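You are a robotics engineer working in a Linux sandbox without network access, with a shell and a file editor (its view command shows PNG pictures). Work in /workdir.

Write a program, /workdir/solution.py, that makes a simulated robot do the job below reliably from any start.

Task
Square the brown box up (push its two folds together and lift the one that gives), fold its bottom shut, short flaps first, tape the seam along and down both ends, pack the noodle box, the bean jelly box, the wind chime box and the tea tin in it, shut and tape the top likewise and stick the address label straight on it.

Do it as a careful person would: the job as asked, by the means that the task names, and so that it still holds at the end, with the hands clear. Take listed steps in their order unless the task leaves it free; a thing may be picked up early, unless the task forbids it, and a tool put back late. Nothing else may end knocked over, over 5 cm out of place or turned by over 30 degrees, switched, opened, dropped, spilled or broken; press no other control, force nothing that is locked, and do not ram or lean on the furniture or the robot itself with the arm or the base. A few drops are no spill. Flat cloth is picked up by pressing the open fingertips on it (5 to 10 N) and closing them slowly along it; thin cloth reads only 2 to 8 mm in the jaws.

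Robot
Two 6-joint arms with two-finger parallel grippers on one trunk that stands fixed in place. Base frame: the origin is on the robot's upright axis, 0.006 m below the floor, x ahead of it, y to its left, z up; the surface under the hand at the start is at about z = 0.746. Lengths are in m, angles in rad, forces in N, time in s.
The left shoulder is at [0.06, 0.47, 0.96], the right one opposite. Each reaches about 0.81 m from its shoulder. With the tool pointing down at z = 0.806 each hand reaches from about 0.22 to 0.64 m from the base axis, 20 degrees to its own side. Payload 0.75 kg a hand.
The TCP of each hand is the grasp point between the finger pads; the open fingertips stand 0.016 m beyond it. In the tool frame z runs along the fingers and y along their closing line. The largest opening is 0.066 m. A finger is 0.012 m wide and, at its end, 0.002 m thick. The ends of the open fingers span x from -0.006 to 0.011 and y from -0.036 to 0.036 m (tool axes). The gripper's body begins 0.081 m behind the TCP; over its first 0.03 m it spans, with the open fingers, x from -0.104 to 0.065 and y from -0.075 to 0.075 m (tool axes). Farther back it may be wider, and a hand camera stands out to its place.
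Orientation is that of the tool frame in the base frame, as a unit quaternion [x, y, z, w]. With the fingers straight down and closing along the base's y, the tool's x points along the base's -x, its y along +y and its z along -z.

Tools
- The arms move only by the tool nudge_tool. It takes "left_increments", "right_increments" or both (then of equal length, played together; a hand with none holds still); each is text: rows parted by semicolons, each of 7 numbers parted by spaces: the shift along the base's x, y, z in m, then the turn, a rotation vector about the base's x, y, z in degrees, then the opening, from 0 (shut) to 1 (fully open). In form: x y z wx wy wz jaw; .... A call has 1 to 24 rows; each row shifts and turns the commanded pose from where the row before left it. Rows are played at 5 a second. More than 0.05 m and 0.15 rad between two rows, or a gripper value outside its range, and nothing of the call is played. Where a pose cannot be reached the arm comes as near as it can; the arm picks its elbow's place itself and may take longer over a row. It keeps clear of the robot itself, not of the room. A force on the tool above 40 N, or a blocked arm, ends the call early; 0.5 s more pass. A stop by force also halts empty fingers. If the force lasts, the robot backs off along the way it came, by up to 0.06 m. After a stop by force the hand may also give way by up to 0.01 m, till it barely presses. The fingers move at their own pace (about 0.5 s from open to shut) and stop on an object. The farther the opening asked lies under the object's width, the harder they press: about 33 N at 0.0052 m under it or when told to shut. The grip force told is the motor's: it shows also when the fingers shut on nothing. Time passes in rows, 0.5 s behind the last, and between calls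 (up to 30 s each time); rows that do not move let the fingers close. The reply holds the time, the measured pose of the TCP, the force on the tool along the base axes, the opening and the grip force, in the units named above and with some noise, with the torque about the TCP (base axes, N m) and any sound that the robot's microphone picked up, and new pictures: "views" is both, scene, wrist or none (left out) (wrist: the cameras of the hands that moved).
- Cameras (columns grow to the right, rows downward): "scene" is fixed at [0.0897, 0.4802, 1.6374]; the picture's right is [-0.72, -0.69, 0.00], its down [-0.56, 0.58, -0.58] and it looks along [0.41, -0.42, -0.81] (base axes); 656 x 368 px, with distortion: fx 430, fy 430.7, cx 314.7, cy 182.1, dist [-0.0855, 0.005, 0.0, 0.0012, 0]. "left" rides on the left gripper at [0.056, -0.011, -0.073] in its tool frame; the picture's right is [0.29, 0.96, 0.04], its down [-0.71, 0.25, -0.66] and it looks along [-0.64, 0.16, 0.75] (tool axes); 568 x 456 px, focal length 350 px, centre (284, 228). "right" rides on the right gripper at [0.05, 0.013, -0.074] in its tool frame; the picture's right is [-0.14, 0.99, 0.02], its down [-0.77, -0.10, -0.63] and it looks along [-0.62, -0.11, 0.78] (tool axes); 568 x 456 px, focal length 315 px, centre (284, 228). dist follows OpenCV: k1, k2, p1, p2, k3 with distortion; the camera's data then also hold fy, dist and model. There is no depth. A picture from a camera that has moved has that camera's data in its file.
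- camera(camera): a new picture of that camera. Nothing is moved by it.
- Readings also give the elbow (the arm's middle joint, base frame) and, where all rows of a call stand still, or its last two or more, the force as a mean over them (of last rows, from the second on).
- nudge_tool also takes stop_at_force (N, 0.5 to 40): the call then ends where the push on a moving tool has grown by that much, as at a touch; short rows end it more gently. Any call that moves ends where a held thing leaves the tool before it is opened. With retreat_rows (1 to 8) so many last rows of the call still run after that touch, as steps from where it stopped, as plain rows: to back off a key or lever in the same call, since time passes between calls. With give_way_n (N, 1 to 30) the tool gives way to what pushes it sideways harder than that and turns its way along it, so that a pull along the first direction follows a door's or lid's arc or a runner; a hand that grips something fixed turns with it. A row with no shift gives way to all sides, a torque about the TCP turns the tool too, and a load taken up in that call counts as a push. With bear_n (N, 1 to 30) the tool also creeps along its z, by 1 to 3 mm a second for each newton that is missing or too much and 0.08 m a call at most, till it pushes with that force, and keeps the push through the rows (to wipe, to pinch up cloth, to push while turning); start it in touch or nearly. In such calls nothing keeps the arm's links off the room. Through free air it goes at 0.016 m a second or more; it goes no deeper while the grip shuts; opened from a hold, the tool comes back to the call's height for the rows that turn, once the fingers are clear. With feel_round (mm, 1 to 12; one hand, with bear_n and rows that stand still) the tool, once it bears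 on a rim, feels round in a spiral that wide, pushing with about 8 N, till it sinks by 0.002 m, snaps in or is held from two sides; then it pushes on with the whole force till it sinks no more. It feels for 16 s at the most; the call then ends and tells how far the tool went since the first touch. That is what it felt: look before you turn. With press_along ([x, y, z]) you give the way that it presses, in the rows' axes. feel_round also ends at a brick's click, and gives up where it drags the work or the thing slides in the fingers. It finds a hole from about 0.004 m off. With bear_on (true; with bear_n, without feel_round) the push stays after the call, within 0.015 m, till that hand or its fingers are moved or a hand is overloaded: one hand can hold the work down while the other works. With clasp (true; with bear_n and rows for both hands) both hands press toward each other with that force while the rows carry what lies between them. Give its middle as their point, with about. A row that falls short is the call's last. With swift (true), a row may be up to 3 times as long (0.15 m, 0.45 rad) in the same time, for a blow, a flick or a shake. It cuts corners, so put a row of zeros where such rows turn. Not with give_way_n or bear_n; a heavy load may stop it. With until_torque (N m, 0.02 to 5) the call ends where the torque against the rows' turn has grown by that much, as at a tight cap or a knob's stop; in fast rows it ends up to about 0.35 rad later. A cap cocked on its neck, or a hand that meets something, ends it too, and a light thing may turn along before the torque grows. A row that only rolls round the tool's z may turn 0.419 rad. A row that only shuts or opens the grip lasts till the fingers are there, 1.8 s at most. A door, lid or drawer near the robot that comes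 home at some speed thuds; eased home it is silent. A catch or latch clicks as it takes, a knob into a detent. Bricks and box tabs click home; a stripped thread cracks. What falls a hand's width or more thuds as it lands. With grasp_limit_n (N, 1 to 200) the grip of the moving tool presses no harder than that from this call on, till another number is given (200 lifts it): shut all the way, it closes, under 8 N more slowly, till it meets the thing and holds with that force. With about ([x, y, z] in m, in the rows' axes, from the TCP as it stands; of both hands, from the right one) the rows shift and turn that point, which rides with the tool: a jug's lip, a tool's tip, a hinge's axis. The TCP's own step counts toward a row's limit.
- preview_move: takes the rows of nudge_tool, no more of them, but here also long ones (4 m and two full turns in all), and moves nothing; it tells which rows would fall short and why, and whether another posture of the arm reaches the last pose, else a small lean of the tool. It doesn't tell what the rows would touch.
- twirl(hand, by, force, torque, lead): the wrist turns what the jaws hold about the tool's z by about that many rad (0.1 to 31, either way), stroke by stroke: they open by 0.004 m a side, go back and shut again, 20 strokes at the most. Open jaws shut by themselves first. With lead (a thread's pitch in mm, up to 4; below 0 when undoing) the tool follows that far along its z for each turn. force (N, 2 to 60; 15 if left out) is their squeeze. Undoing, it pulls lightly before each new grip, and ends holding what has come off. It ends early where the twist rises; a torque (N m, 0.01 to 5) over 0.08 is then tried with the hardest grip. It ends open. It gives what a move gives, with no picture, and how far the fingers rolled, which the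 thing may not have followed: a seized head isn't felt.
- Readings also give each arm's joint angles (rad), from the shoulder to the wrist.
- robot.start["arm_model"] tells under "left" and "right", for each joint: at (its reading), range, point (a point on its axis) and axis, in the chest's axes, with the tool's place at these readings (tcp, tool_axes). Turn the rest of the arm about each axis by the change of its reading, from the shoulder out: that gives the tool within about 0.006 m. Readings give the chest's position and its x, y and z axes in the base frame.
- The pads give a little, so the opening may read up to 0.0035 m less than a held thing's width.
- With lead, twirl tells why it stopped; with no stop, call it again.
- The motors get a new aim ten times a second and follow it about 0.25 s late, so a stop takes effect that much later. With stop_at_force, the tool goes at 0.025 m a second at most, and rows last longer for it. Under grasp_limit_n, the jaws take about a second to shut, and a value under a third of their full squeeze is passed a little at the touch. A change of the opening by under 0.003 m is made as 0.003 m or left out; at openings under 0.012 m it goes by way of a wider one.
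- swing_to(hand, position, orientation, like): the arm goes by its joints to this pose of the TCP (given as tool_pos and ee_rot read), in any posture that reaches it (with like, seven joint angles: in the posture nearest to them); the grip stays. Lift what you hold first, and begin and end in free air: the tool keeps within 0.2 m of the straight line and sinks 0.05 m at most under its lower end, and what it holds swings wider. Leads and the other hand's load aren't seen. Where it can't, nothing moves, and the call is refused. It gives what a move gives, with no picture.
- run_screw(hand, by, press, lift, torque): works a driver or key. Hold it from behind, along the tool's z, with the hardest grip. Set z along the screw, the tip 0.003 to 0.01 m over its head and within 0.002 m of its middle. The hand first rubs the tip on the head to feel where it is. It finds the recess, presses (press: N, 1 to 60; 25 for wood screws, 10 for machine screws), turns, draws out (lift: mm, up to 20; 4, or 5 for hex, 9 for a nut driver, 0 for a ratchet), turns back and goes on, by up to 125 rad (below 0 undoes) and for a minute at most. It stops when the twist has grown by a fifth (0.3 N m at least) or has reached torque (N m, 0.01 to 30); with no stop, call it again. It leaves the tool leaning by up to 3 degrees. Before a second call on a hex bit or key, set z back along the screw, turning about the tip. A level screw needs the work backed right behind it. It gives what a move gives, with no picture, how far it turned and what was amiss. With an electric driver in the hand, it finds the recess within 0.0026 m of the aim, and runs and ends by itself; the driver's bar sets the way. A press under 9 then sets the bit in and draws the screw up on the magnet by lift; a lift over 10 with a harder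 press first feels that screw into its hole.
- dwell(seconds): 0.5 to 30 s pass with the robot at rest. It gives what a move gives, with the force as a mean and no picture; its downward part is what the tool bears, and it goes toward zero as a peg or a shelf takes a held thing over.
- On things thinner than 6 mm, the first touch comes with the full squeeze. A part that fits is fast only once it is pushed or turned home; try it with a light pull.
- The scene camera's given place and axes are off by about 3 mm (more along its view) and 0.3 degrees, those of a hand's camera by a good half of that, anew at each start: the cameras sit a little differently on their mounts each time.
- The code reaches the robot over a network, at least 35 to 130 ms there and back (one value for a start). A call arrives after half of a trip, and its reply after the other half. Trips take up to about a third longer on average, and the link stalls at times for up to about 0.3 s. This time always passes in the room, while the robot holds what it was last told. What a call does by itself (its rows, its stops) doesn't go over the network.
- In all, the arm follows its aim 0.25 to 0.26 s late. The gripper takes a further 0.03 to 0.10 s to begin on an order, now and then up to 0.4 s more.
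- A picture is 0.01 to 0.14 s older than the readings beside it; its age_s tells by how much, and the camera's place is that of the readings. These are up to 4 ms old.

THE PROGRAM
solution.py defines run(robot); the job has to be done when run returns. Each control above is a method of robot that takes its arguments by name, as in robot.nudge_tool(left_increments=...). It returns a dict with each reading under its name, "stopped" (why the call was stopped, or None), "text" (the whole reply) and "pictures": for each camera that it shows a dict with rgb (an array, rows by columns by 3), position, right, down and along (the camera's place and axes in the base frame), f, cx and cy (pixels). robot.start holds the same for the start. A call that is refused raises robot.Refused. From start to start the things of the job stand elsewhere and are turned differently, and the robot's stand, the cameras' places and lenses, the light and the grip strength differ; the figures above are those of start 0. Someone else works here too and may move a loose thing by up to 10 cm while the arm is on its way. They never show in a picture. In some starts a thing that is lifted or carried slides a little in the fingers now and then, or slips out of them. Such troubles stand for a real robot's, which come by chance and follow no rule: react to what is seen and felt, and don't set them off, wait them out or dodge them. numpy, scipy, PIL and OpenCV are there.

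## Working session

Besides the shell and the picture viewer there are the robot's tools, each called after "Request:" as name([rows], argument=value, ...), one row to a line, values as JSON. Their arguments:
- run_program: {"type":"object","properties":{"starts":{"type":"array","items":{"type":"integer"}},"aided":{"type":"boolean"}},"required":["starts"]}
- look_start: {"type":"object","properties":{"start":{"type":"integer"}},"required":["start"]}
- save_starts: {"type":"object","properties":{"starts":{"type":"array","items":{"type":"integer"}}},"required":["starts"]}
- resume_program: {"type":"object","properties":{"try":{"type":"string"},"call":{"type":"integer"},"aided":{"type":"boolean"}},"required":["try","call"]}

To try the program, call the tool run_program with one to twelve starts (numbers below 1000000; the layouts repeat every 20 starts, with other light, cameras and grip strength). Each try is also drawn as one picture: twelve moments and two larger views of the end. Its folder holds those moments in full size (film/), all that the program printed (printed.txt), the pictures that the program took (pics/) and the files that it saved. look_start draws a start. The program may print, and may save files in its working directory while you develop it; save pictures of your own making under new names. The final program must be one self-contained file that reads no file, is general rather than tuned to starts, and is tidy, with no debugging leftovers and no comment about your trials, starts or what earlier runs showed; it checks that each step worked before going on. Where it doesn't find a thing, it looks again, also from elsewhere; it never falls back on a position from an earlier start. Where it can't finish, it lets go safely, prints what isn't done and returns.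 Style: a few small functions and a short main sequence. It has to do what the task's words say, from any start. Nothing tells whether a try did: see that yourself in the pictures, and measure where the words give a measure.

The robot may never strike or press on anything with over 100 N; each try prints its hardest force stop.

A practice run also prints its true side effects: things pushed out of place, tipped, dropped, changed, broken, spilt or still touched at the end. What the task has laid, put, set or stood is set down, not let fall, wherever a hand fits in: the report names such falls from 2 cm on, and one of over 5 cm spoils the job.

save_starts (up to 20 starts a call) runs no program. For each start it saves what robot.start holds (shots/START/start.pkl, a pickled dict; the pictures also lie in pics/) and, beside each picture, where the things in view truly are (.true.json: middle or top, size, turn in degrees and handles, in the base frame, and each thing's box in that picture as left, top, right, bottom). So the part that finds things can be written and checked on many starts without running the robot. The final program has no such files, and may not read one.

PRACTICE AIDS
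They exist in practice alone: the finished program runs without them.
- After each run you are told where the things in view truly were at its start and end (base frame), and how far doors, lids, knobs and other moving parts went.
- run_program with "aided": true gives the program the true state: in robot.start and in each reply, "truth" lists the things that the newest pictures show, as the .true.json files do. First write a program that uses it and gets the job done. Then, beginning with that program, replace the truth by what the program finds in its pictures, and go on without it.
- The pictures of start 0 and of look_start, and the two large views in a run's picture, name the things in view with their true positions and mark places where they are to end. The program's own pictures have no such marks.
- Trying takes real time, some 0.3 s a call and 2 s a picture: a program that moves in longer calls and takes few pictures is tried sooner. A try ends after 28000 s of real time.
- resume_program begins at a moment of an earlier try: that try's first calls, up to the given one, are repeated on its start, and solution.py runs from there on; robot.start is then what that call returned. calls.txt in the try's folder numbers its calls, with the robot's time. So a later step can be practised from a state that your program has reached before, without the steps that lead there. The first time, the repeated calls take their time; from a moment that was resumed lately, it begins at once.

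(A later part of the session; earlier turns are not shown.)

```bash
cd /workdir && cat src/g_box.py
```

```text
# ---------------------------------------------------------------- squaring, turning and folding the box

END, SIDE, TOP = HALF[0] + CARD, HALF[1] + CARD, HINGE[1] + CARD  # the outside of the shut box, from its middle
ACROSS = -90  # the yaw at which each hand has one end of the box before it
ASTRIDE = 0.046  # the opening of a hand that holds both long flaps down
KEPT = 0.55  # the share of a bend that a crease keeps
ASLANT = -37  # the yaw at which the right hand can go all along the seam


def left_fold(bench):
    """The frame on the table under the left fold of the lying box, with x toward the right fold."""
    x, y, _ = apply(bench.box.wall(3), (0, -HALF[0], 0))
    return level(x, y, bench.table[2, 3], yaw_of(bench.box.T))


def to_right_fold(corner):
    return 2 * vec(HALF[0] + HALF[1] * cos(corner), 0, HALF[1] * sin(corner))


def find_tube(bench, ground, corner):
    """Find the box that should lie with its left fold on that frame, and tell its corner angle."""
    x, y, _ = apply(ground, to_right_fold(corner) / 2)
    bench.box = lying_carton(x, y, ground[2, 3], yaw_of(ground), corner)
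    return bench.find_box(corner=15).corner


def push_folds(bench, aim_up):
    """Push the folds together and lift the right one. It lies a little off the table and is met aim_up above its underside."""
    def on_fold(arm, corner, force, out=0, up=0, *, along, first_lean, back):
        lean = np.interp(corner, (flat + 8, flat + 15, 85), (first_lean, 35, 30 - 15 * arm.sign))
        up += np.interp(corner, (flat, flat + 8), (aim_up, 0.012) if arm.sign > 0 else (0, 0.01))
        point = to_right_fold(corner) * (arm.sign > 0) + (arm.sign * (out - 0.001), along, up)
        tool = tip_at(slid(corner) @ shift(point) @ turn(X, back), (0, 0, 0), (-arm.sign * sin(lean), 0, -cos(lean)), -arm.sign * Y)
        return arm.pressing(tool @ shift(0.005, 0, 0), -force * arm.sign * ground[:3, :3] @ unit(to_right_fold(corner)))

    def slid(corner):
        return ground @ shift(drift * (cos(flat) - cos(corner)))

    def gives(force):
        advance([(flat + 17, force)], 0.03)
        return apart(bench.left.at @ TIP, bench.right.at @ TIP)[0] < length - 0.011

    ground, flat = left_fold(bench), max(bench.box.corner, 2)
    drift = vec(0.145, work_spot(bench)[0] - bench.box.T[0, 3], 0)
    approach = [(flat, 0, 0.011, ABOVE), (flat, 0, 0.011, 0.032)]
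    squeeze = [(flat, 0, 0.011), (flat, 6), (flat + 8, 7), (flat + 15, 8)]
    lift = [(corner, max(11 - corner / 8, 3)) for corner in np.linspace(flat + 24, 80, 9)]
    leave = [(80, 0, 0.02, 0.005), (80, 0, 0.04, 0.04), (80, 0, 0.04, ABOVE)]
    advance = prepare(bench, dict.fromkeys(bench.arms, on_fold), approach + squeeze + lift + leave, opening=[0.04, 0],
                      along=(0, -0.015, 0.015), first_lean=(15, 8, 0), back=(0, 15, 30, 45))
    advance(approach)
    advance(squeeze[:2], 0.03)
    length = apart(bench.left.at @ TIP, bench.right.at @ TIP)[0]
    advance(squeeze[2:], 0.03)
    if not any(map(gives, range(12, 33, 4))):
        advance(squeeze[::-1] + approach[::-1], 0.04)
        return find_tube(bench, ground, flat)
    advance(lift, 0.05)
    bench.wait(8)
    advance(leave, 0.04)
    return find_tube(bench, slid(80), 40)


def overbend(bench, farthest):
    """Take the right fold between the fingertips and bring it well past square, since the card springs back."""
    def as_stop(arm, corner, out, force, away, back):
        lean = min(corner, 114)
        slope, wall = np.clip(90 - lean, 26, 52), ground @ shift(0, 0, CARD) @ turn(Y, -lean)
        point = pose(apply(wall, (0.052, 0, CARD + 0.001)), ground[:3, :3]) @ turn(X, back)
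        tool = tip_at(point, (0, 0, 0), (cos(slope), 0, -sin(slope)), -Z) @ shift(0, 0, -out - 0.7 * away)
        return arm.pressing(raised(tool, away), -wall[:3, 2] * 4 * force * ramp(corner, first, 85))

    def on_fold(arm, corner, out, force, away, back):
        slope = np.interp(corner, (40, 90, 170), (52, 45, 85))
        upper_tip = to_right_fold(corner) + (-np.interp(corner, (45, 85), (0.04, inset)), 0, 2 * CARD)
        tool = tip_at(ground, upper_tip, (-cos(slope), 0, -sin(slope)), Z) @ shift(0, -width(corner) / 2, -out)
        push = -vec(np.interp(corner, (30, 80, 110, 125), (1, 6, 6, 2)), 0, np.interp(corner, (50, 85, 112, 128), (0, 6, 14, 9)))
        return arm.pressing(tool, ground[:3, :3] @ push * force)

    def width(corner):
        return 2 * (inset * sin(max(corner, 90) / 2) + CARD * cos(max(corner, 90) / 2))

    ground, first, inset = left_fold(bench), bench.box.corner, 0.026
    approach = [(first, 0.06, 0, 0.1), (first, 0.02, 0, 0), (first, 0, 0, 0)]
    bend = [(corner, 0, 1, 0) for corner in np.linspace(first, 114, 8)[1:]]
    bend += [(corner, 0, 1, 0.15) for corner in np.linspace(114, farthest, 4)]
    unbend = [(corner, 0, 0.2, 0.15) for corner in np.linspace(farthest, 75, 6)] + [(75, 0.05, 0, 0.15)]
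    advance = prepare(bench, {bench.left: as_stop, bench.right: on_fold}, approach + bend + unbend, opening=[0], back=(0, 12, 24))
    bench.grip([bench.right], width(first) + 0.012)
    advance(approach, 0.05)
    for stage in bend + unbend:
        bench.right.opening = width(stage[0] if stage in bend else farthest)
        with suppress(Missed):  # the fold may leave the fingertips
            advance([stage], 0.06)
        if stage == bend[-1]:
            bench.wait(10)
    return find_tube(bench, ground, 85)


def square_up(bench):
    if not any(push_folds(bench, aim_up) > 20 for aim_up in (0.001, -0.001, 0.003, -0.003, 0.002)):
        raise Trouble("the box does not open")
    farthest = 158 - 0.7 * bench.box.corner
    for _ in range(4):
        lack = 90 - overbend(bench, farthest)
        if lack < 4:
            return
        farthest += min(lack * 1.2, 12)
    raise Trouble("the box does not come square")


def work_spot(bench):
    """The place nearest to the robot where the box can be turned round on the table."""
    def drawback(spot):
        return norm(spot - wanted) + 4 * (0.165 - clearance(vec(*spot, bench.table[2, 3] + 0.02)[None], bench.loose(), 0.165))

    wanted = vec(max(0.44, bench.table[0, 3] + 0.135), -0.025)
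    return min((wanted + (x, y) for x in np.arange(0, 0.04, 0.01) for y in np.arange(-0.06, 0.06, 0.01)), key=drawback)


def on_work_spot(bench, yaw):
    return bench.box.at(level(*work_spot(bench), 0, yaw)).resting(bench.table[2, 3])


def under_way(bench, last, lift):
    """The box on its way to being like the given one."""
    box = bench.box
    return [Carton(blend(box.T, last.T, t), box.corner, box.upper + t * (last.upper - box.upper),
                   box.lower).resting(bench.table[2, 3] + lift) for t in np.linspace(0, 1, 8)]


def roll_box(bench, last):
    """Lift the box by its ends and roll its near side up. The fingertips hold only while they stand square to the card."""
    def on_end(arm, carton, gap, up, slant):
        point = arm.sign * (END + 0.001 + gap) * X + upward * (0, 0.035, 0.036 - 0.028 * sin(slant))
        back = upward * (0, sin(slant), cos(slant))
        tool = tip_at(carton.T, point, -arm.sign * X - 0.09 * back, np.cross(arm.sign * X, back))
        return raised(tool, up) if gap else arm.pressing(tool, -9 * arm.sign * carton.T[:3, 0])

    first = bench.box
    upward = np.round(first.T[2, :3] + last.T[2, :3])
    stages = [(first, 0.03, 0.07), (first, 0.018, 0), *[(first, 0, 0)] * 3, *((box, 0, 0) for box in under_way(bench, last, 0.024)),
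              (last, 0, 0), (last, 0, 0), (last, 0.012, 0), (last, 0.025, 0.09)]
    prepare(bench, dict.fromkeys(bench.arms, on_end), stages, opening=[0.056], slant=(0, 25, 50, 75))(stages)
    bench.box = last
    bench.find_box(corner=3, flaps=3)


def take_by_flaps(bench, flaps, last, lift=0.0):
    """Pinch a flap with each hand named, and bring the box and these flaps to where they are in the given box."""
    def on_edge(arm, box, out, lean, along, spin):
        point = (CARD / 2, along, FLAP - 0.022 + out)
        return tip_at(box.hinge(flaps[arm]), point, (0, -arm.sign * sin(lean), -cos(lean)), spin * X)

    first = bench.box
    rested = Carton(last.T, last.corner, first.upper + KEPT * (last.upper - first.upper), last.lower)
    carry = [(box, 0) for box in under_way(bench, last, lift) + [last]]
    advance = prepare(bench, dict.fromkeys(flaps, on_edge), [(first, 0.045)] + carry + [(rested, 0.045)], opening=[0.04],
                      lean=(40, 50, 30, 60), along=(0, 0.03, -0.03), spin=(1, -1))
    advance([(first, 0)], 0.04)
    bench.grip(flaps, 0)
    advance(carry, 0.06)
    bench.wait(6)
    advance([(rested, 0)], 0.06)
    bench.grip(flaps, 0.03)
    advance([(rested, 0.045)], 0.05)
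    bench.box = rested
    bench.find_box(corner=2, flaps=6)


def swivel(bench, last):
    """Turn the shut box on the table, with the open fingers astride two opposite corners."""
    def on_corner(arm, box, gap, up, lean, back):
        corner = box.T @ level(arm.sign * END, -arm.sign * SIDE, TOP - 0.026 + up, 45 + 90 * arm.sign)
        return tip_at(corner @ shift(0.027 - gap, 0, 0) @ turn(X, -arm.sign * back), (0, 0, 0), (sin(lean), 0, -cos(lean)), Y)

    first = bench.box
    stages = [(first, 0.02, 0.07), (first, 0.014, 0), *((box, 0, 0) for box in under_way(bench, last, 0)), (last, 0.014, 0), (last, 0.02, 0.07)]
    prepare(bench, dict.fromkeys(bench.arms, on_corner), stages, opening=[OPEN], lean=(25, 35), back=(0, 12, 24))(stages)
    bench.box = last
    bench.find_box()


def flip(bench):
    """Turn the box over onto its shut end."""
    x, y = work_spot(bench)
    swivel(bench, on_work_spot(bench, ACROSS + 5))
    roll_box(bench, bench.box.at(level(x + 0.04, y, 0, ACROSS) @ turn(X, -90)).resting(bench.table[2, 3]))
    bench.box = Carton(bench.box.T @ turn(X, 180), 90, lower=bench.box.upper)
    upright = on_work_spot(bench, ACROSS)
    upright.upper[SHORT] = -70
    take_by_flaps(bench, {bench.left: 2, bench.right: 0}, upright, 0.015)
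    take_by_flaps(bench, {bench.right: 3}, on_work_spot(bench, ASLANT))


def flap_point(angle, face, depth, off):
    """Where the fingertips are when they push a flap in to that angle, in the frame of the rim under it.

    They lie so deep behind the flap's edge: along the flap, or along their own face where that leans farther in.
    """
    lean = max(angle, face)
    return (FLAP * vec(-sin(angle), 0, cos(angle)) - depth * vec(-sin(lean), 0, cos(lean))
            + (CARD + off) * vec(cos(lean), 0, sin(lean)))


def on_flap(arm, tool, wall, angle, force):
    """The aim for a hand that is to hold a flap at that angle against its spring."""
    return arm.pressing(tool, -force * wall[:3, :3] @ vec(cos(angle), 0, sin(angle)))


def from_behind(wall, arm, angle, off, deeper=0.0, aside=0.0):
    """The pose of a hand that stands behind a flap, pushes it in with both fingers and meanwhile slides aside."""
    lean = np.interp(angle, (-40, 0, 30, 130, 160), (20, 38, 38, 25, 18))
    point = flap_point(angle, 20 - lean, np.interp(angle, (90, 150), (0.024, 0.036)) + deeper, off + 0.002)
    tool = tip_at(wall, point + aside * ramp(angle, 30, 66) * Y, (-sin(lean), 0, -cos(lean)), -Y)
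    return on_flap(arm, tool, wall, angle, 0 if off else 4)


def from_beside(wall, arm, angle, off, deeper=0.0, lean=33, more_lean=0, spin=1, roll=32, last_roll=0, width=ASTRIDE, along=(0.012, 0.012)):
    """The pose of a hand that leans along a flap, has it between the fingers and draws it in with the hinder one."""
    roll = np.interp(angle, (-40, 0, 55, 90), (last_roll, roll, roll, last_roll))
    lean += more_lean * ramp(angle, 70, 90)
    finger = wall @ shift(flap_point(angle, -roll, 0.023 + deeper, off + 0.002) + np.interp(angle, (40, 80), along) * Y) @ turn(Y, roll)
    tool = tip_at(finger, (-width / 2, 0, 0), (0, -sin(lean), -cos(lean)), spin * np.sign(lean) * X)
    return on_flap(arm, tool, wall, angle, 0 if off else 6)


def sweep(first, last, off=0.0):
    return [(angle, off) for angle in np.linspace(first, last, int(abs(last - first) / 12) + 2)]


def by_turns(last):
    """Stages for folding two upright flaps against each other.

    Pushed at the same time, only the weaker one would fold, and the light box slide away. So at first each hand
    in turn waits near its crease, where its flap does not give.
    """
    folding = [(-8, 0.004, -0.005), (8, 0, -0.005), (26, 0, -0.005), (44, 0, -0.005), (16, 0.004, -0.005)]
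    upright = [(0, 0.004, 0.018), *[(6, 0, 0.018)] * 3, (0, 0.004, 0.018)]
    leaning = [(16, 0.006, 0.036), *[(30, 0, 0.036)] * 3, (16, 0.006, 0.036)]
    return [*map(Each, upright + folding, folding + leaning), (16, 0.003)] + sweep(24, last)


def fold_short_flaps(bench):
    """Bend the short flaps of the empty box so far in that they stay level."""
    for overbend in (148, 153, 158):
        hands = {bench.left: partial(from_behind, bench.box.rim(2)), bench.right: partial(from_behind, bench.box.rim(0))}
        advance = prepare(bench, hands, [(-5, 0.03)] + by_turns(overbend), opening=[OPEN])
        advance(by_turns(overbend))
        bench.wait(9)
        advance(sweep(overbend, 60, 0.001) + [(50, 0.04)])
        bench.box.upper[SHORT] = 90
        if bench.find_box(corner=3, flaps=8).upper[SHORT].min() > 75:
            return
    raise Trouble("the short flaps do not stay down")


def on_long_flaps(bench):
    return {bench.left: partial(from_beside, bench.box.rim(1), more_lean=12),
            bench.right: partial(from_behind, bench.box.rim(3), aside=0.055)}


def fold_long_flaps(bench):
    """Fold both long flaps together, and leave the left hand astride the seam."""
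    hands = on_long_flaps(bench)
    advance = prepare(bench, hands, [(0, 0.012)] + by_turns(90), opening=[ASTRIDE])
    advance(by_turns(90))
    hold_seam(bench)


def hold_seam(bench):
    """Let the left hand, which has come to stand astride the seam, take over both long flaps."""
    hold_down(bench, on_long_flaps(bench)[bench.left](bench.left, 90, 1e-6))
    bench.box.upper[:] = 90
    bench.go(bench.right, raised(bench.right.aim @ shift(0, 0, -0.04), 0.02))
    bench.find_box(corner=2, flaps=3)


def hold_down(bench, T):
    """Bear on the shut flaps with the left hand, which should meet them at T."""
    arm = bench.left
    bench.go(arm, arm.pressing(T, -13 * Z), speed=0.04)
    arm.busy = True
    print("hold", (inv(bench.box.T) @ arm.at @ TIP - inv(bench.box.T) @ T @ TIP)[:3, 3])
    if abs((arm.at @ TIP - T @ TIP)[2, 3]) > 0.009:
        raise Trouble("the flaps do not lie level")


def spread_flaps(bench):
    """Bend the long flaps outward, to make room for the hands."""
    hands = {arm: partial(from_beside, bench.box.rim(k) @ level(CARD, 0, 0, 180), along=(0, 0)) for arm, k in zip(bench.arms, LONG)}
    advance = prepare(bench, hands, [(0, 0.012)] + by_turns(90), opening=[ASTRIDE], lean=(-25, -15, -35), roll=(0, -10, 10))
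    advance(by_turns(90))
    bench.wait(8)
    advance(sweep(90, 35, 0.001))
    bench.box.upper[LONG] = -90 * KEPT
    if bench.find_box(flaps=8).upper.max() > -20:
        raise Trouble("the flaps do not stay open")


def places_in_box(bench, thing):
    """The flat boxes go one on the other at the near side, and the small things beside them.

    A thing comes down on one edge, a little tilted, which gives the hand more room or more reach.
    """
    def move(hold, half_turn):
        return bench.box.T @ shift(x, y, floor + thing.size[1] / 2 * sin(abs(tilt))) @ turn(Z, yaw) @ turn(X, -tilt) \
            @ turn(Z, half_turn) @ shift(thing.kind.hold(thing.size))

    side = bench.nearest_arm(thing.T).sign
    x, y, yaw, tilt = {NOODLES: (0.004, -0.025, 0, 12), JELLY: (0.004, -0.025, 0, 8), CHIME: (side * 0.033, 0.04, 90, 3 - 3 * side),
                       TIN: (side * 0.052, 0.04, 90, 3 - 3 * side)}[thing.kind]
    floor = -HINGE[0] + (bench.things[NOODLES].size[2] if thing.kind is JELLY else 0)
    return [partial(move, half_turn=half_turn) for half_turn in (0, 180)]


def lay_out_goods(bench):
    """While the box is still flat, move the goods that could hardly be got at once it stands open."""
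    flat, opened = bench.box, Carton(level(*work_spot(bench), bench.table[2, 3] + TOP, ASLANT), 90, (-38, -50) * 2, (90,) * 4)
    for kind in GOODS:
        bench.box = opened
        _, plan = way_to_move(bench, bench.things[kind], places_in_box(bench, bench.things[kind]))
        bench.box = flat
        if plan.cost > 1.3:
            again(bench, bring_to_hand, kind, opened.blocks())


def pack(bench, kind):
    for last in (False, True):
        thing = bench.find(kind)
        arm, plan = way_to_move(bench, thing, places_in_box(bench, thing))
        if plan.cost < 1.6 or last:
            break
        bring_to_hand(bench, kind, [])
    transfer(bench, kind, arm, plan)
    view = bench.look(arm, bench.things[kind].T[:3, 3], 0, 62, 0.33)
    bench.things[kind], share = bench.refine(bench.things[kind], [view], 0.001)
    if not bench.find_box(flaps=3).holds(bench.things[kind]) or share < 0.25:
        raise Missed(f"the {kind.name} is not seen in the box")


def span_short_flaps(bench):
    """Fold the short flaps of the full box, and leave the left hand spanning the gap between them."""
    box, left, right = bench.box, bench.left, bench.right
    hands = {left: partial(from_beside, box.rim(2), lean=-20, spin=-1, last_roll=18, width=OPEN, along=(-0.012, -0.045)),
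             right: partial(from_beside, box.rim(0), lean=-30, roll=10, last_roll=5, width=0.04, along=(0.012, -0.008))}
    first = box.upper[SHORT].mean()
    advance = prepare(bench, hands, [(first, 0.02)] + sweep(first - 8, 99), opening=[OPEN])
    bench.grip([right], 0.04)
    advance(sweep(first - 8, 99))
    bench.wait(5)
    spanning = shift(0.041 * box.T[:3, 0]) @ hands[left](left, 99, 1e-6)
    bench.go(left, left.pressing(spanning, -3 * Z), left.pressing(raised(spanning, -0.012), -9 * Z), speed=0.04)
    left.busy, box.upper[SHORT] = True, 90
    bench.go(right, raised(right.aim @ shift(0, 0, -0.05), 0.03), speed=0.06)


def shut_top(bench):
    """Fold the short flaps, then one long flap after the other; one hand always holds the box down."""
    box, left, right = bench.box, bench.left, bench.right
    span_short_flaps(bench)
    for arm, k in ((right, 3), (left, 1)):
        stages = sweep(box.upper[k] - 8, 90)
        prepare(bench, {arm: on_long_flaps(bench)[arm]}, [(box.upper[k], 0.015)] + stages, opening=[ASTRIDE])(stages)
        box.upper[k] = 90
        if arm is right:
            bench.go(right, right.pressing(right.aim, -9 * Z), speed=0.04)
            bench.go(left, raised(left.aim, 0.04), raised(left.aim, 0.05) @ shift(0, 0, -0.05), speed=0.06)
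    hold_seam(bench)
```

```bash
cd /workdir && cat src/h_tape.py src/i_label.py dev/tr.py st.sh tl.sh
```

```text
# ---------------------------------------------------------------- taping

DOWN_ENDS = 0.049  # how far the roller goes down each end
CANT = 0.035  # of the roller on the ends, which keeps the gun's side plate off the card


def way_to_lift(bench, gun):
    """The way down to the gun's handle and up again. Held flat, the gun would sag in the fingers, so its nose trails on the table."""
    def way_of(opening, spin, pitch):
        way = []
        for tilt in (0, 12, 24, 36, 48):
            move = nose @ turn(np.cross(Z, outward), tilt) @ inv(nose)
            lowest = min(block.corners[:, 2].min() for block in gun.moved(move).blocks())
            T = raised(move @ grasp(hold_on(gun, spin), pitch), gun.T[2, 3] - lowest)
            way.append(shift(-outward * max(norm(apply(T, -HAND * Z) - arm.shoulder) - 0.45, 0) * ramp(tilt, 0, 30)) @ T)
        return [raised(way[0], ABOVE)] + way + [raised(way[-1], 0.05)]

    arm, nose = bench.right, pose((gun.T @ ROLLER.T)[:3, 3])
    outward = unit((hold_on(gun, 0)[:3, 3] - arm.shoulder) * (1, 1, 0))
    return arm.choose(way_of, bench.loose(GUN), opening=[0.04], spin=GUN.spins, pitch=[0])


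def held_out(q, bend):
    """A posture in which the hand points level and the gun cannot sag, with the wrist rolled as in q."""
    return vec(0.3, -0.1, 1.6, -1.4, bend, q[5])


def check_gun(bench):
    """See how the gun sits in the fingers, since it may have slid or sagged in them."""
    def held(values):
        return gun.moved(TIP @ slight(values) @ inv(grasp(hold_on(gun, 180), 0) @ TIP))

    arm, gun, view = bench.right, bench.things[GUN], bench.snap(bench.right)
    neck = view.cover([span(arm.at @ TIP, (-0.007, -0.02, -0.024), (0.015, 0.02, 0.021)).corners]) > 0
    result = max((fit([view], lambda values: held(values).moved(arm.at).body(), vec(0.003, 0, 0, 0, sag, 0),
                      vec(0.008, 0.001, 0.002, 0.01, 0.1, 0.03), GUN.colour, [neck], (40, 20, 10, 5, 3))
                  for sag in (0, -0.2, -0.45)), key=lambda result: result.share)
    if result.share < 0.4:
        raise Missed("the tape gun does not sit well in the fingers")
    arm.carry(held(result.values * (1, 0, 1, 0, 1, 0)))


def take_gun(bench):
    arm, plan = bench.right, way_to_lift(bench, bench.find(GUN))
    take(bench, arm, GUN, plan)
    bench.go(arm, *plan.way[2:], speed=0.06)
    for bend in (1.6, -0.6):
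        bench.travel(arm, held_out(arm.goal, bend), [])
    check_gun(bench)
    return bench.things[GUN]


def put_gun(bench, gun):
    arm, plan = bench.right, way_to_lift(bench, gun)
    q = arm.follow(plan.way, plan.q)[-1]
    bench.reach(arm, plan._replace(q=held_out(q, -0.6), cost=0))
    for posture in (held_out(q, 1.6), q):
        bench.travel(arm, posture, [])
    bench.go(arm, *(raised(T, 0.008) for T in plan.way[:0:-1]), plan.way[1], speed=0.06)
    release(bench, arm, plan.way[1], plan.opening)
    bench.go(arm, plan.way[0])


def hold_beside_seam(bench):
    """Move the left hand from astride the seam to the edge of the box, where the gun can pass it."""
    def way_of(opening, bearing, lean):
        T = tip_at(box.T @ level(-0.01, 0.066, TOP + 0.002, bearing), (0, 0, 0), (-sin(lean), 0, -cos(lean)), -Y)
        return [raised(T, 0.025), T]

    arm, box = bench.left, bench.box
    lane = span(box.T, (-0.4, -0.2, 0), (0.2, 0.045, 0.4))
    plan = arm.choose(way_of, [lane], opening=[0], bearing=(135, 125, 145, 115), lean=(42, 50, 58))
    bench.go(arm, raised(arm.at, 0.025), speed=0.06)
    arm.opening = plan.opening
    bench.travel(arm, plan.q, bench.carton())
    hold_down(bench, plan.way[1])


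def twist_under(torque, squeeze):
    """How far the gun's handle turns between the fingers, which it pries apart."""
    twists = np.arange(20)
    return np.interp(torque, squeeze * (0.025 + 0.022 * sin(twists)) / cos(twists) ** 2, twists)


def run_tape(bench):
    """Roll the tape up the far end, along the seam and down the near end, and part it there."""
    def on_box(x, z, side, lean, force, gap=0.0):
        """The tool pose, the push and the roller's place in the tool frame. The side is 0 on the far end and 90 on top."""
        outward = vec(cos(side), 0, sin(side))
        middle = vec(x, 0, TOP + z) + (ROLLER.size[0] / 2 + gap) * outward
        roller = box.T @ pointing(middle, -Y - CANT * cos(side) * X, X) @ turn(Z, lean)
        twist = twist_under(0.172 * force * (side == 0), arm.squeeze)
        T = roller @ inv(arm.held.T @ ROLLER.T) @ TIP @ turn(Z, twist) @ inv(TIP)
        return T, -force * box.T[:3, :3] @ outward, (inv(T) @ roller)[:3, 3]

    def roll(stages):
        """Go through the stages, and lead on where the tape's drag keeps the roller from the last one."""
        (T, _, point), (before, _, start) = on_box(*stages[-1]), on_box(*stages[-2])
        ahead, lead = unit(apply(T, point) - apply(before, start)), 0.0
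        while lead < 0.025:
            bench.go(arm, *(shift(lead * ahead) @ arm.pressing(*on_box(*stage)) for stage in stages), speed=0.03)
            lag = (apply(T, point) - apply(arm.at, point)) @ ahead
            if lag < 0.005:
                return
            lead, stages = lead + lag, stages[-1:]
        raise Trouble("the tape gun is stuck")

    def up(lean):
        return [[(END, 0.05, 0, lean, 0, 0.03), (END, -DOWN_ENDS, 0, lean, 0, 0.02), (END, -DOWN_ENDS, 0, lean, 0, 0.008)],
                [(END, z, 0, lean, 4.5) for z in np.linspace(-DOWN_ENDS, -0.005, 3)],
                [(END, 0, 0, lean, 0), (END, 0.022, 0, lean, 0)]]

    arm, box = bench.right, bench.box
    onto = [[(END, 0, 90, 2, 0, 0.005), (END - 0.007, 0, 90, 2, 0, 0.005)], [(END - 0.007, 0, 90, 2, 9), (0.075, 0, 90, 0, 11)]]
    along = [[(0.03, 0, 90, 3, 11), (-0.03, 0, 90, 12, 11), (-0.075, 0, 90, 24, 10), (0.006 - END, 0, 90, 36, 8)],
             [(0.002 - END, 0, 90, 45, 1), (-END, 0, 135, 52, 0, 0.005), (-END, -0.019, 180, 57, 0, 0.006)],
             [(-END, -0.019, 180, 57, 6), (-END, 0.002 - DOWN_ENDS, 180, 52, 6)],
             [(-END, -DOWN_ENDS, 180, 50, 0), (-END, -0.04, 180, 42, 0, 0.02), (-END, 0.07, 180, 30, 0, 0.05)]]
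    bench.grip([arm], 0, 24)
    plan = arm.choose(lambda opening, lean: [arm.pressing(*on_box(*stage)) for stage in sum(up(lean) + onto + along, [])],
                      bench.room(), opening=[0], lean=(-3, -10, -20))
    bench.reach(arm, plan)
    for part in (up(plan.choice["lean"]), onto):
        check_gun(bench)
        for stages in part:
            roll(stages)
        bench.grip([arm], 0)
    hold_beside_seam(bench)
    for stages in along:
        roll(stages)


def is_taped(bench):
    """Whether tape is seen all along the seam and well down both ends."""
    def share(views, points):
        grid = apply(box.T, [points + y * Y for y in (-0.045, -0.008, 0.008, 0.045)])
        colours = np.log([sample(np.where(view.hidden()[..., None], np.nan, cv2.blur(view.rgb, (3, 3))), view.project(grid)) + 9
                          for view in views])
        contrast = np.linalg.norm(colours[:, [1, 2]].mean(1) - colours[:, [0, 3]].mean(1), axis=2)
        print(np.fmax.reduce(contrast).round(2))
        return np.mean(np.fmax.reduce(contrast) > 0.09)

    box, shares, views = bench.find_box(), [], []
    for arm, side in zip(bench.arms, (-20, 55)):
        end = vec(arm.sign * END, 0, TOP)
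        views.append(bench.look(arm, apply(box.T, end * 0.6), side, 40, 0.32))
        shares.append(share(views[-1:], np.linspace(end - 0.014 * Z, end - 0.04 * Z, 8)))
    return min(*shares, share(views, np.linspace((-0.105, 0, TOP), (0.105, 0, TOP), 22))) > 0.93


def tape_seam(bench):
    gun = take_gun(bench)
    run_tape(bench)
    bench.go(bench.left, raised(bench.left.at, 0.04))
    bench.left.busy = False
    put_gun(bench, gun.moved(inv(bench.pushed_aside)).lying())
    bench.pushed_aside = BASE
    if not is_taped(bench):
        raise Trouble("the tape does not lie all along the seam")


# ---------------------------------------------------------------- the label

LABEL_PLACE = level(0, -0.039, TOP, -90)  # on the near flap, along the seam, as the leaflet shows


def on_label(sheet, y, z, pitch, spin):
    """The left hand at the near end of a label, with one finger over it and one under it."""
    return tip_at(sheet, (0, y, z), (0, cos(pitch), -sin(pitch)), spin * Z)


def take_label(bench):
    def way_of(opening, pitch, spin):
        sheet = bench.things[LABEL].T @ SHEET.T
        return [on_label(sheet, y, z, pitch, spin) for y, z in ((-0.08, 0.075), (-0.075, 0.01), (-0.043, -0.002), (-0.06, 0.02), (-0.1, 0.11))]

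    arm = bench.left
    bench.find(LABEL)
    plan = arm.choose(way_of, bench.room() + bench.carton() + bench.loose(LABEL), opening=[0.033], pitch=(25, 32, 40), spin=(1, -1))
    bench.reach(arm, plan)
    bench.go(arm, plan.way[1])
    bench.settle(arm)
    bench.go(arm, plan.way[2], speed=0.04)
    bench.grip([arm], 0)
    bench.go(arm, *plan.way[3:], speed=0.05)
    return plan.choice["spin"]


def label_error(bench, place, slope):
    """How the label lies against its place, with its far end on the box and its near end raised by about that slope."""
    def sheet(values):
        far_end = shift(SHEET.size * Y / 2)
        return [SHEET._replace(T=place @ level(*values[:2], 0.01 * sin(slope), values[2]) @ far_end @ turn(X, -values[3]) @ inv(far_end))]

    for side in (15, -15):
        view = bench.look(bench.right, place[:3, 3], side, 60, 0.3)
        result = fit([view], sheet, vec(0, 0, 0, slope), vec(0.012, 0.012, 10, 0.1 + slope / 10), LABEL.colour, [view.hidden()],
                     (40, 20, 10, 5, 3))
        if result.share > 0.35:
            return level(*result.values[:2], 0, result.values[2])
    raise Missed("the label is not seen over the box")


def offer_label(bench, place):
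    """Bring the label's far end down on its place. The result gives the hand's pose at a point along the label."""
    def hand(y, z):
        return on_label(aim, y, z, 30, spin)

    arm, spin, aim = bench.left, take_label(bench), place
    stages = (-0.05, 0.13), (-0.021, 0.07), (-0.023, 0.055), (-0.03, 0.04), (-0.035, 0.025)
    bench.reach(arm, arm.choose(lambda opening: [hand(*stage) for stage in stages], [], opening=[0]))
    for _ in range(3):
        bench.go(arm, *(hand(*stage) for stage in stages[1:]), speed=0.04)
        error = label_error(bench, place, 18)
        if max(np.abs(vec(*error[:2, 3], yaw_of(error))) / (0.005, 0.012, 2)) < 1:
            return hand
        bench.go(arm, hand(*stages[1]), speed=0.04)
        aim = aim @ inv(error)
    raise Trouble("the label does not come straight")


def stick_label(bench):
    """Hold the label's far end down, draw the fingers off its near end, and press it on all over."""
    def dab(x, y):
        T = tip_at(place, (x, y, 0), (-sin(30), 0, -cos(30)), -Y)
        return [raised(T, 0.012), T, right.pressing(T, -7 * Z)]

    left, right = bench.arms
    place = bench.box.T @ LABEL_PLACE
    hand = again(bench, offer_label, place)
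    above, *down = dab(0, 0.04)
    bench.reach(right, right.choose(lambda opening: [raised(above, 0.05), *down], [], opening=[0]))
    bench.go(right, *down, speed=0.04)
    bench.grip([left], 0.013)
    bench.go(left, hand(-0.047, 0.027), hand(-0.072, 0.03), hand(-0.14, 0.09), speed=0.04)
    for y, x in itertools.product(np.linspace(0.044, -0.044, 5), (-0.02, 0.02)):
        bench.go(right, raised(right.at, 0.01), *dab(x, y), speed=0.05)
    bench.go(right, raised(right.at, 0.05))
    if abs(yaw_of(label_error(bench, bench.find_box().T @ LABEL_PLACE, 0))) > 5:
        raise Trouble("the label is not straight")


"""Wraps the program's functions so that they log against the truth."""
import sys,time; sys.path.insert(0,'/workdir/dev')
import lab; from lab import *
TRUE={'noodle box':('noodle box',90,180),'bean jelly box':('bean jelly box',90,180),'wind chime box':('wind chime box',0,90),'tea tin':('tea tin',0,1e-3),'tape gun':('red tape gun',0,360),'address label':('address label',0,360)}
def wrapm(owner,name):
    def deco(f):
        old=getattr(owner,name); setattr(owner,name,lambda *a,**k:f(old,*a,**k))
    return deco
def off(b,t):
    n,dy,per=TRUE[t.kind.name]; tr=b.robot.truth.get(n)
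    return f"{n.split()[-2]} {np.r_[(t.T[:2,3]-tr['centre'][:2])*1e3,wrap(yaw_of(t.T)-tr['yaw']-dy,per)].round().astype(int)}" if tr else n
def short(c): return ' '.join(f"{k[:4]}={v:.3g}" if np.isscalar(v) else '' for k,v in (c or {}).items())
LAST={}
lab.print=lambda *a,**k: print(*a,**k) if k else log('  >',*[np.round(x,4) if isinstance(x,(float,np.ndarray)) else x for x in a])
@wrapm(lab,'fit')
def _(old,views,blocks_of,guess,doubt,colour,hidden,*a,**k):
    r=old(views,blocks_of,guess,doubt,colour,hidden,*a,**k); LAST.setdefault('fits',[]).append((r,views,blocks_of(r.values),hidden)); return r
def keep(b,tag):
    F=LAST.pop('fits',[])
    if F: r,views,blocks,hidden=max(F,key=lambda f:f[0].share); dump((r,[strip(v) for v in views],blocks,b),'fit_%03d_%s.pkl'%(b.robot.n,tag))
    return [int(f[0].share*100) for f in F]
def strip(v):
    w=View.__new__(View); w.__dict__={k:x for k,x in v.__dict__.items() if k not in('rgb','tint','lightness')}; return w
@wrapm(Bench,'locate')
def _(old,b,kind,views,near=None):
    LAST.pop('fits',0); t,s=old(b,kind,views,near); log('  locate',off(b,t),'%.2f'%s,'near' if near else '')
    if near or s<.6: keep(b,kind.name.split()[-2])
    return t,s
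@wrapm(Bench,'calibrate')
def _(old,b,views):
    r=old(b,views); from data import true_flatbox
    if b.robot.truth: log('  cal',((r.values[:4]-true_flatbox(b.robot.truth))*(1e3,1e3,1e3,1)).round(1),'%.2f'%r.share)
    dump(([strip(v) for v in views],b,b.robot.truth),'scan.pkl'); keep(b,'cal'); return r
@wrapm(Bench,'find_box')
def _(old,b,*a,**k):
    LAST.pop('fits',0); before=b.box
    try: return old(b,*a,**k)
    finally:
        s=f"  box {keep(b,'box')} moved {((b.box.T-before.T)[:2,3]*1e3).round()} {wrap(yaw_of(b.box.T)-yaw_of(before.T)):.0f} c={b.box.corner:.0f} {b.box.upper.round().astype(int)}"
        if b.robot.truth:
            T,c=true_box(b.robot); s+=f" err {((b.box.T-T)[:3,3]*1e3).round()} {wrap(yaw_of(b.box.T)-yaw_of(T),180):.1f} "+flaps_txt(b.robot.truth)
        log(s)
def flaps_txt(T):
    g=lambda n:'%.0f'%T[n]['now'] if n in T else '?'
    return 'c='+g('brown box left wall')+''.join(f" {e[0]}["+' '.join(g(f'brown box {w} {e} flap') for w in('right','back','left','front'))+']' for e in('bottom','top'))
@wrapm(Motion,'call')
def _(old,m,control,arms=(),**k):
    try: return old(m,control,arms,**k)
    except Trouble as e: log('  !',m.robot.n,str(e)[:150]); raise
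def runner(steps,last=None):
    @guard
    def run(robot):
        if robot.start['clock']<.01:
            spy=Spy(robot); spy.truth={t['name']:t for t in robot.start.get('truth',[])}; b=Bench(spy); todo=list(steps)
        else: b,name=load(robot); todo=list(steps)[list(steps).index(name)+1:]
        for name in todo:
            steps[name](b); save(b,name)
            if name==last: break
    return run
@wrapm(Bench,'reach')
def _(old,b,arm,plan):
    if plan.cost>float(os.environ.get('MIN',.7)) or VERBOSE and plan.cost and plan.way and len(plan.way)>1: log(f'  plan {arm.name} {plan.cost:.2f}',short(plan.choice),why(b,arm,plan))
    return old(b,arm,plan)
VERBOSE=False
def why(b,arm,plan):
    if plan.q is None or not plan.way or plan.cost<.3: return ''
    Q=list(itertools.accumulate(plan.way[1:], lambda near, T: arm.ik(T, near), initial=plan.q)); k=int(np.argmax([arm.strain(q) for q in Q]))
    G=[clearance(arm.hand_points(T,plan.opening),b.room()+[k for k in b.loose() if min(k.gaps(np.array([apply(W,TIP[:3,3]) for W in plan.way])))>0]) for T in plan.way]
    C=[clearance(apply(T,(lambda p:p[p[:,2]<-.03])(hand_skin(round(plan.opening,3)))),b.carton()) for T in plan.way]
    return f"(card {min(C)*1e3:.0f}@{np.argmin(C)} strain {arm.strain(Q[k]):.2f}@{k}/{len(Q)} d={norm(arm.links(Q[k])[1]-arm.shoulder):.3f} q={Q[k].round(1)}; gap {min(G)*1e3:.0f}@{np.argmin(G)})"
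@wrapm(Bench,'refine')
def _(old,b,thing,views,*a):
    if a: LAST.pop('fits',0)
    t,s=old(b,thing,views,*a)
    if a: log('  close',off(b,t),'z%.0f'%((t.T[2,3]-b.robot.truth.get(TRUE[t.kind.name][0],{}).get('foot_top_z',[0])[0])*1e3),keep(b,'close'),'change',((t.T-thing.T)[:2,3]*1e3).round(1))
    return t,s
@wrapm(lab,'set_aside')
def _(old,b,kind,points):
    T=b.things[kind].T; log('  set aside',kind.name); old(b,kind,points); log('  by',(b.things[kind].T-T)[:2,3])
@wrapm(lab,'bring_to_hand')
def _(old,b,k,r):
    log('  bring',k.name[:9],b.things[k].T[:2,3].round(2)); old(b,k,r); log('  to',b.things[k].T[:2,3].round(2))
@wrapm(lab,'check_gun')
def _(old,b):
    LAST.pop('fits',0)
    try: old(b)
    finally:
        if 'fits' in LAST:
            r=max((f[0] for f in LAST['fits']),key=lambda r:r.share); log('  hold',keep(b,'hold'),(r.values*([1e3]*3+[57.3]*3)).round(1))
TRACE={}   # every, cams, upto: split slow moves and log after each part
def tipof(a,T=BASE): return (apply(inv(T)@a.at,TIP[:3,3])*1e3).round().astype(int)
@wrapm(Motion,'move')
def _(old,m,ways,speed=.1):
    n=len(next(iter(ways.values())))
    if not TRACE or speed>=.1: return old(m,ways,speed)
    k=TRACE.get('every',1)
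    for i in range(0,n,k):
        old(m,{a:w[i:i+k] for a,w in ways.items()},speed); r=m.call('dwell',seconds=.5)
        T,c=true_box(m.robot,TRACE.get('cams',('scene',)))
        if 'show' in TRACE: log(f'   {min(i+k,n)}/{n} #{m.robot.n}',TRACE['show'](m,T,c,r))
        else: log(f'   {min(i+k,n)}/{n} #{m.robot.n}',flaps_txt(m.robot.truth),T[:3,3].round(3),'%.0f'%yaw_of(T),T[2,:3].round(2),*[f"{a.name[0]}{err(a).round().astype(int)}{np.round(r[a.name+'_contact_force']).astype(int)}" for a in ways])
        TRACE['upto']=TRACE.get('upto',99)-1
        if TRACE['upto']<=0: raise Trouble('trace over')
def show_tape(m,T,c,r):
    T=T@turn(X,180*(T[2,2]<0)); R=m.right; t=m.robot.truth['red tape gun']; H=R.at@inv(grasp(hold_on(Thing(GUN,BASE,GUN.size),180),0)); v=np.subtract(t['centre'],t['handles'][0])@H[:3,:3]
    tw=np.degrees(np.arctan2(v[1],v[0]))-9.5; dr=np.degrees(v[2]/.095); G=pose(t['centre'],H[:3,:3])@turn(Y,-dr)@turn(Z,tw); P=apply(inv(T)@G,ROLLER.T[:3,3]-(0,0,.029))
    M=apply(inv(m.box.T)@R.at@R.held.T,ROLLER.T[:3,3]); sl=apply(inv(H),apply(G,GUN.hold(0)-(0,0,.029))+(m.box.T-T)[:3,3])-GUN.hold(0)
    I=lambda v:np.round(np.multiply(v,1e3)).astype(int)
    return f"rol {I(P-(0,0,TOP))} mod {I(M-P)} slid {I(sl)} tw {tw:.0f} dr {dr:.0f} tilt {t['tilt']} w {R.width*1e3:.1f} tq {np.dot(r['right_torque'],R.at[:3,2]):.2f} box {I((T-m.box.T)[:2,3])}"
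class Done(Exception): pass
def until_prepared(f):
    def step(b):
        old=lab.prepare
        def new(*a,**k): old(*a,**k); raise Done
        lab.prepare=new
        try: f(b)
        except Done: pass
        finally: lab.prepare=old
    return step
def show_fold(m,T,c,r):
    I=lambda v:np.round(np.multiply(v,1e3),1); z=m.robot.truth['noodle box']['foot_top_z'][0]; F=apply(T,[s*vec(.115+.08*cos(c),.08*sin(c),0) for s in(-1,1)]); G=turn(Z,-yaw_of(T))[:3,:3]
    return f"c={c:.1f} fold {F[0,:2].round(3)} z {I(F[:,2]-z)} tips-fold "+' '.join(f"{I(G@(apply(a.at,(-.002,0,.016))-f))} e{err(a).round()}" for a,f in zip(m.arms,F))+f" F {[round(r[a.name+'_contact_force'][1]) for a in m.arms]} tilt {T[2,2]:.2f}"
Motion.heard=[]; Bench.pushed_aside=BASE; Arm.busy=False; Arm.held=None
@wrapm(lab,'label_error')
def _(old,b,place,slope):
    LAST.pop('fits',0); E=BASE
    try: E=old(b,place,slope); return E
    finally:
        s=f"  label {keep(b,'label')} {(E[:2,3]*1e3).round()} {yaw_of(E):.1f}"
        if b.robot.truth:
            T,c=true_box(b.robot); T=T@turn(X,180*(T[2,2]<0)); t=b.robot.truth['address label']
            s+=f" true {(apply(inv(T@LABEL_PLACE),t['centre'])*1e3).round()} {wrap(t['yaw']-yaw_of(T@LABEL_PLACE)):.1f} tilt {t['tilt']} {t['foot_top_z']}"
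        log(s)
#!/bin/bash
# status of each start in a run
cd /workdir; N=${1:-$(ls runs | tail -1 | cut -c1-3)}
for d in $(ls -dv runs/${N}_*); do echo "== $(basename $d) $(grep CKPT $d/log.txt | tail -1 | cut -d' ' -f2,4,5) $(grep -o 'heard.*' $d/log.txt | grep -o '[a-z]*' | grep -v 'heard\|rip' | sort | uniq -c | tr -s ' \n' ' ') !$(grep -c '^  !' $d/log.txt)"
grep -q FAIL $d/log.txt && tail -${T:-3} $d/log.txt | grep -v CKPT | tr -s ' ' | cut -c1-${W:-230}; done
./logs.sh $1 | tr -s ' ' | sed 's/\[ /[/g' | awk '/# [0-9]* heard/{sub(/.*heard: /,""); h=h" "$0; next} {print $0 (h?" <"h">":""); h=""}' | cut -c1-${W:-170}
```

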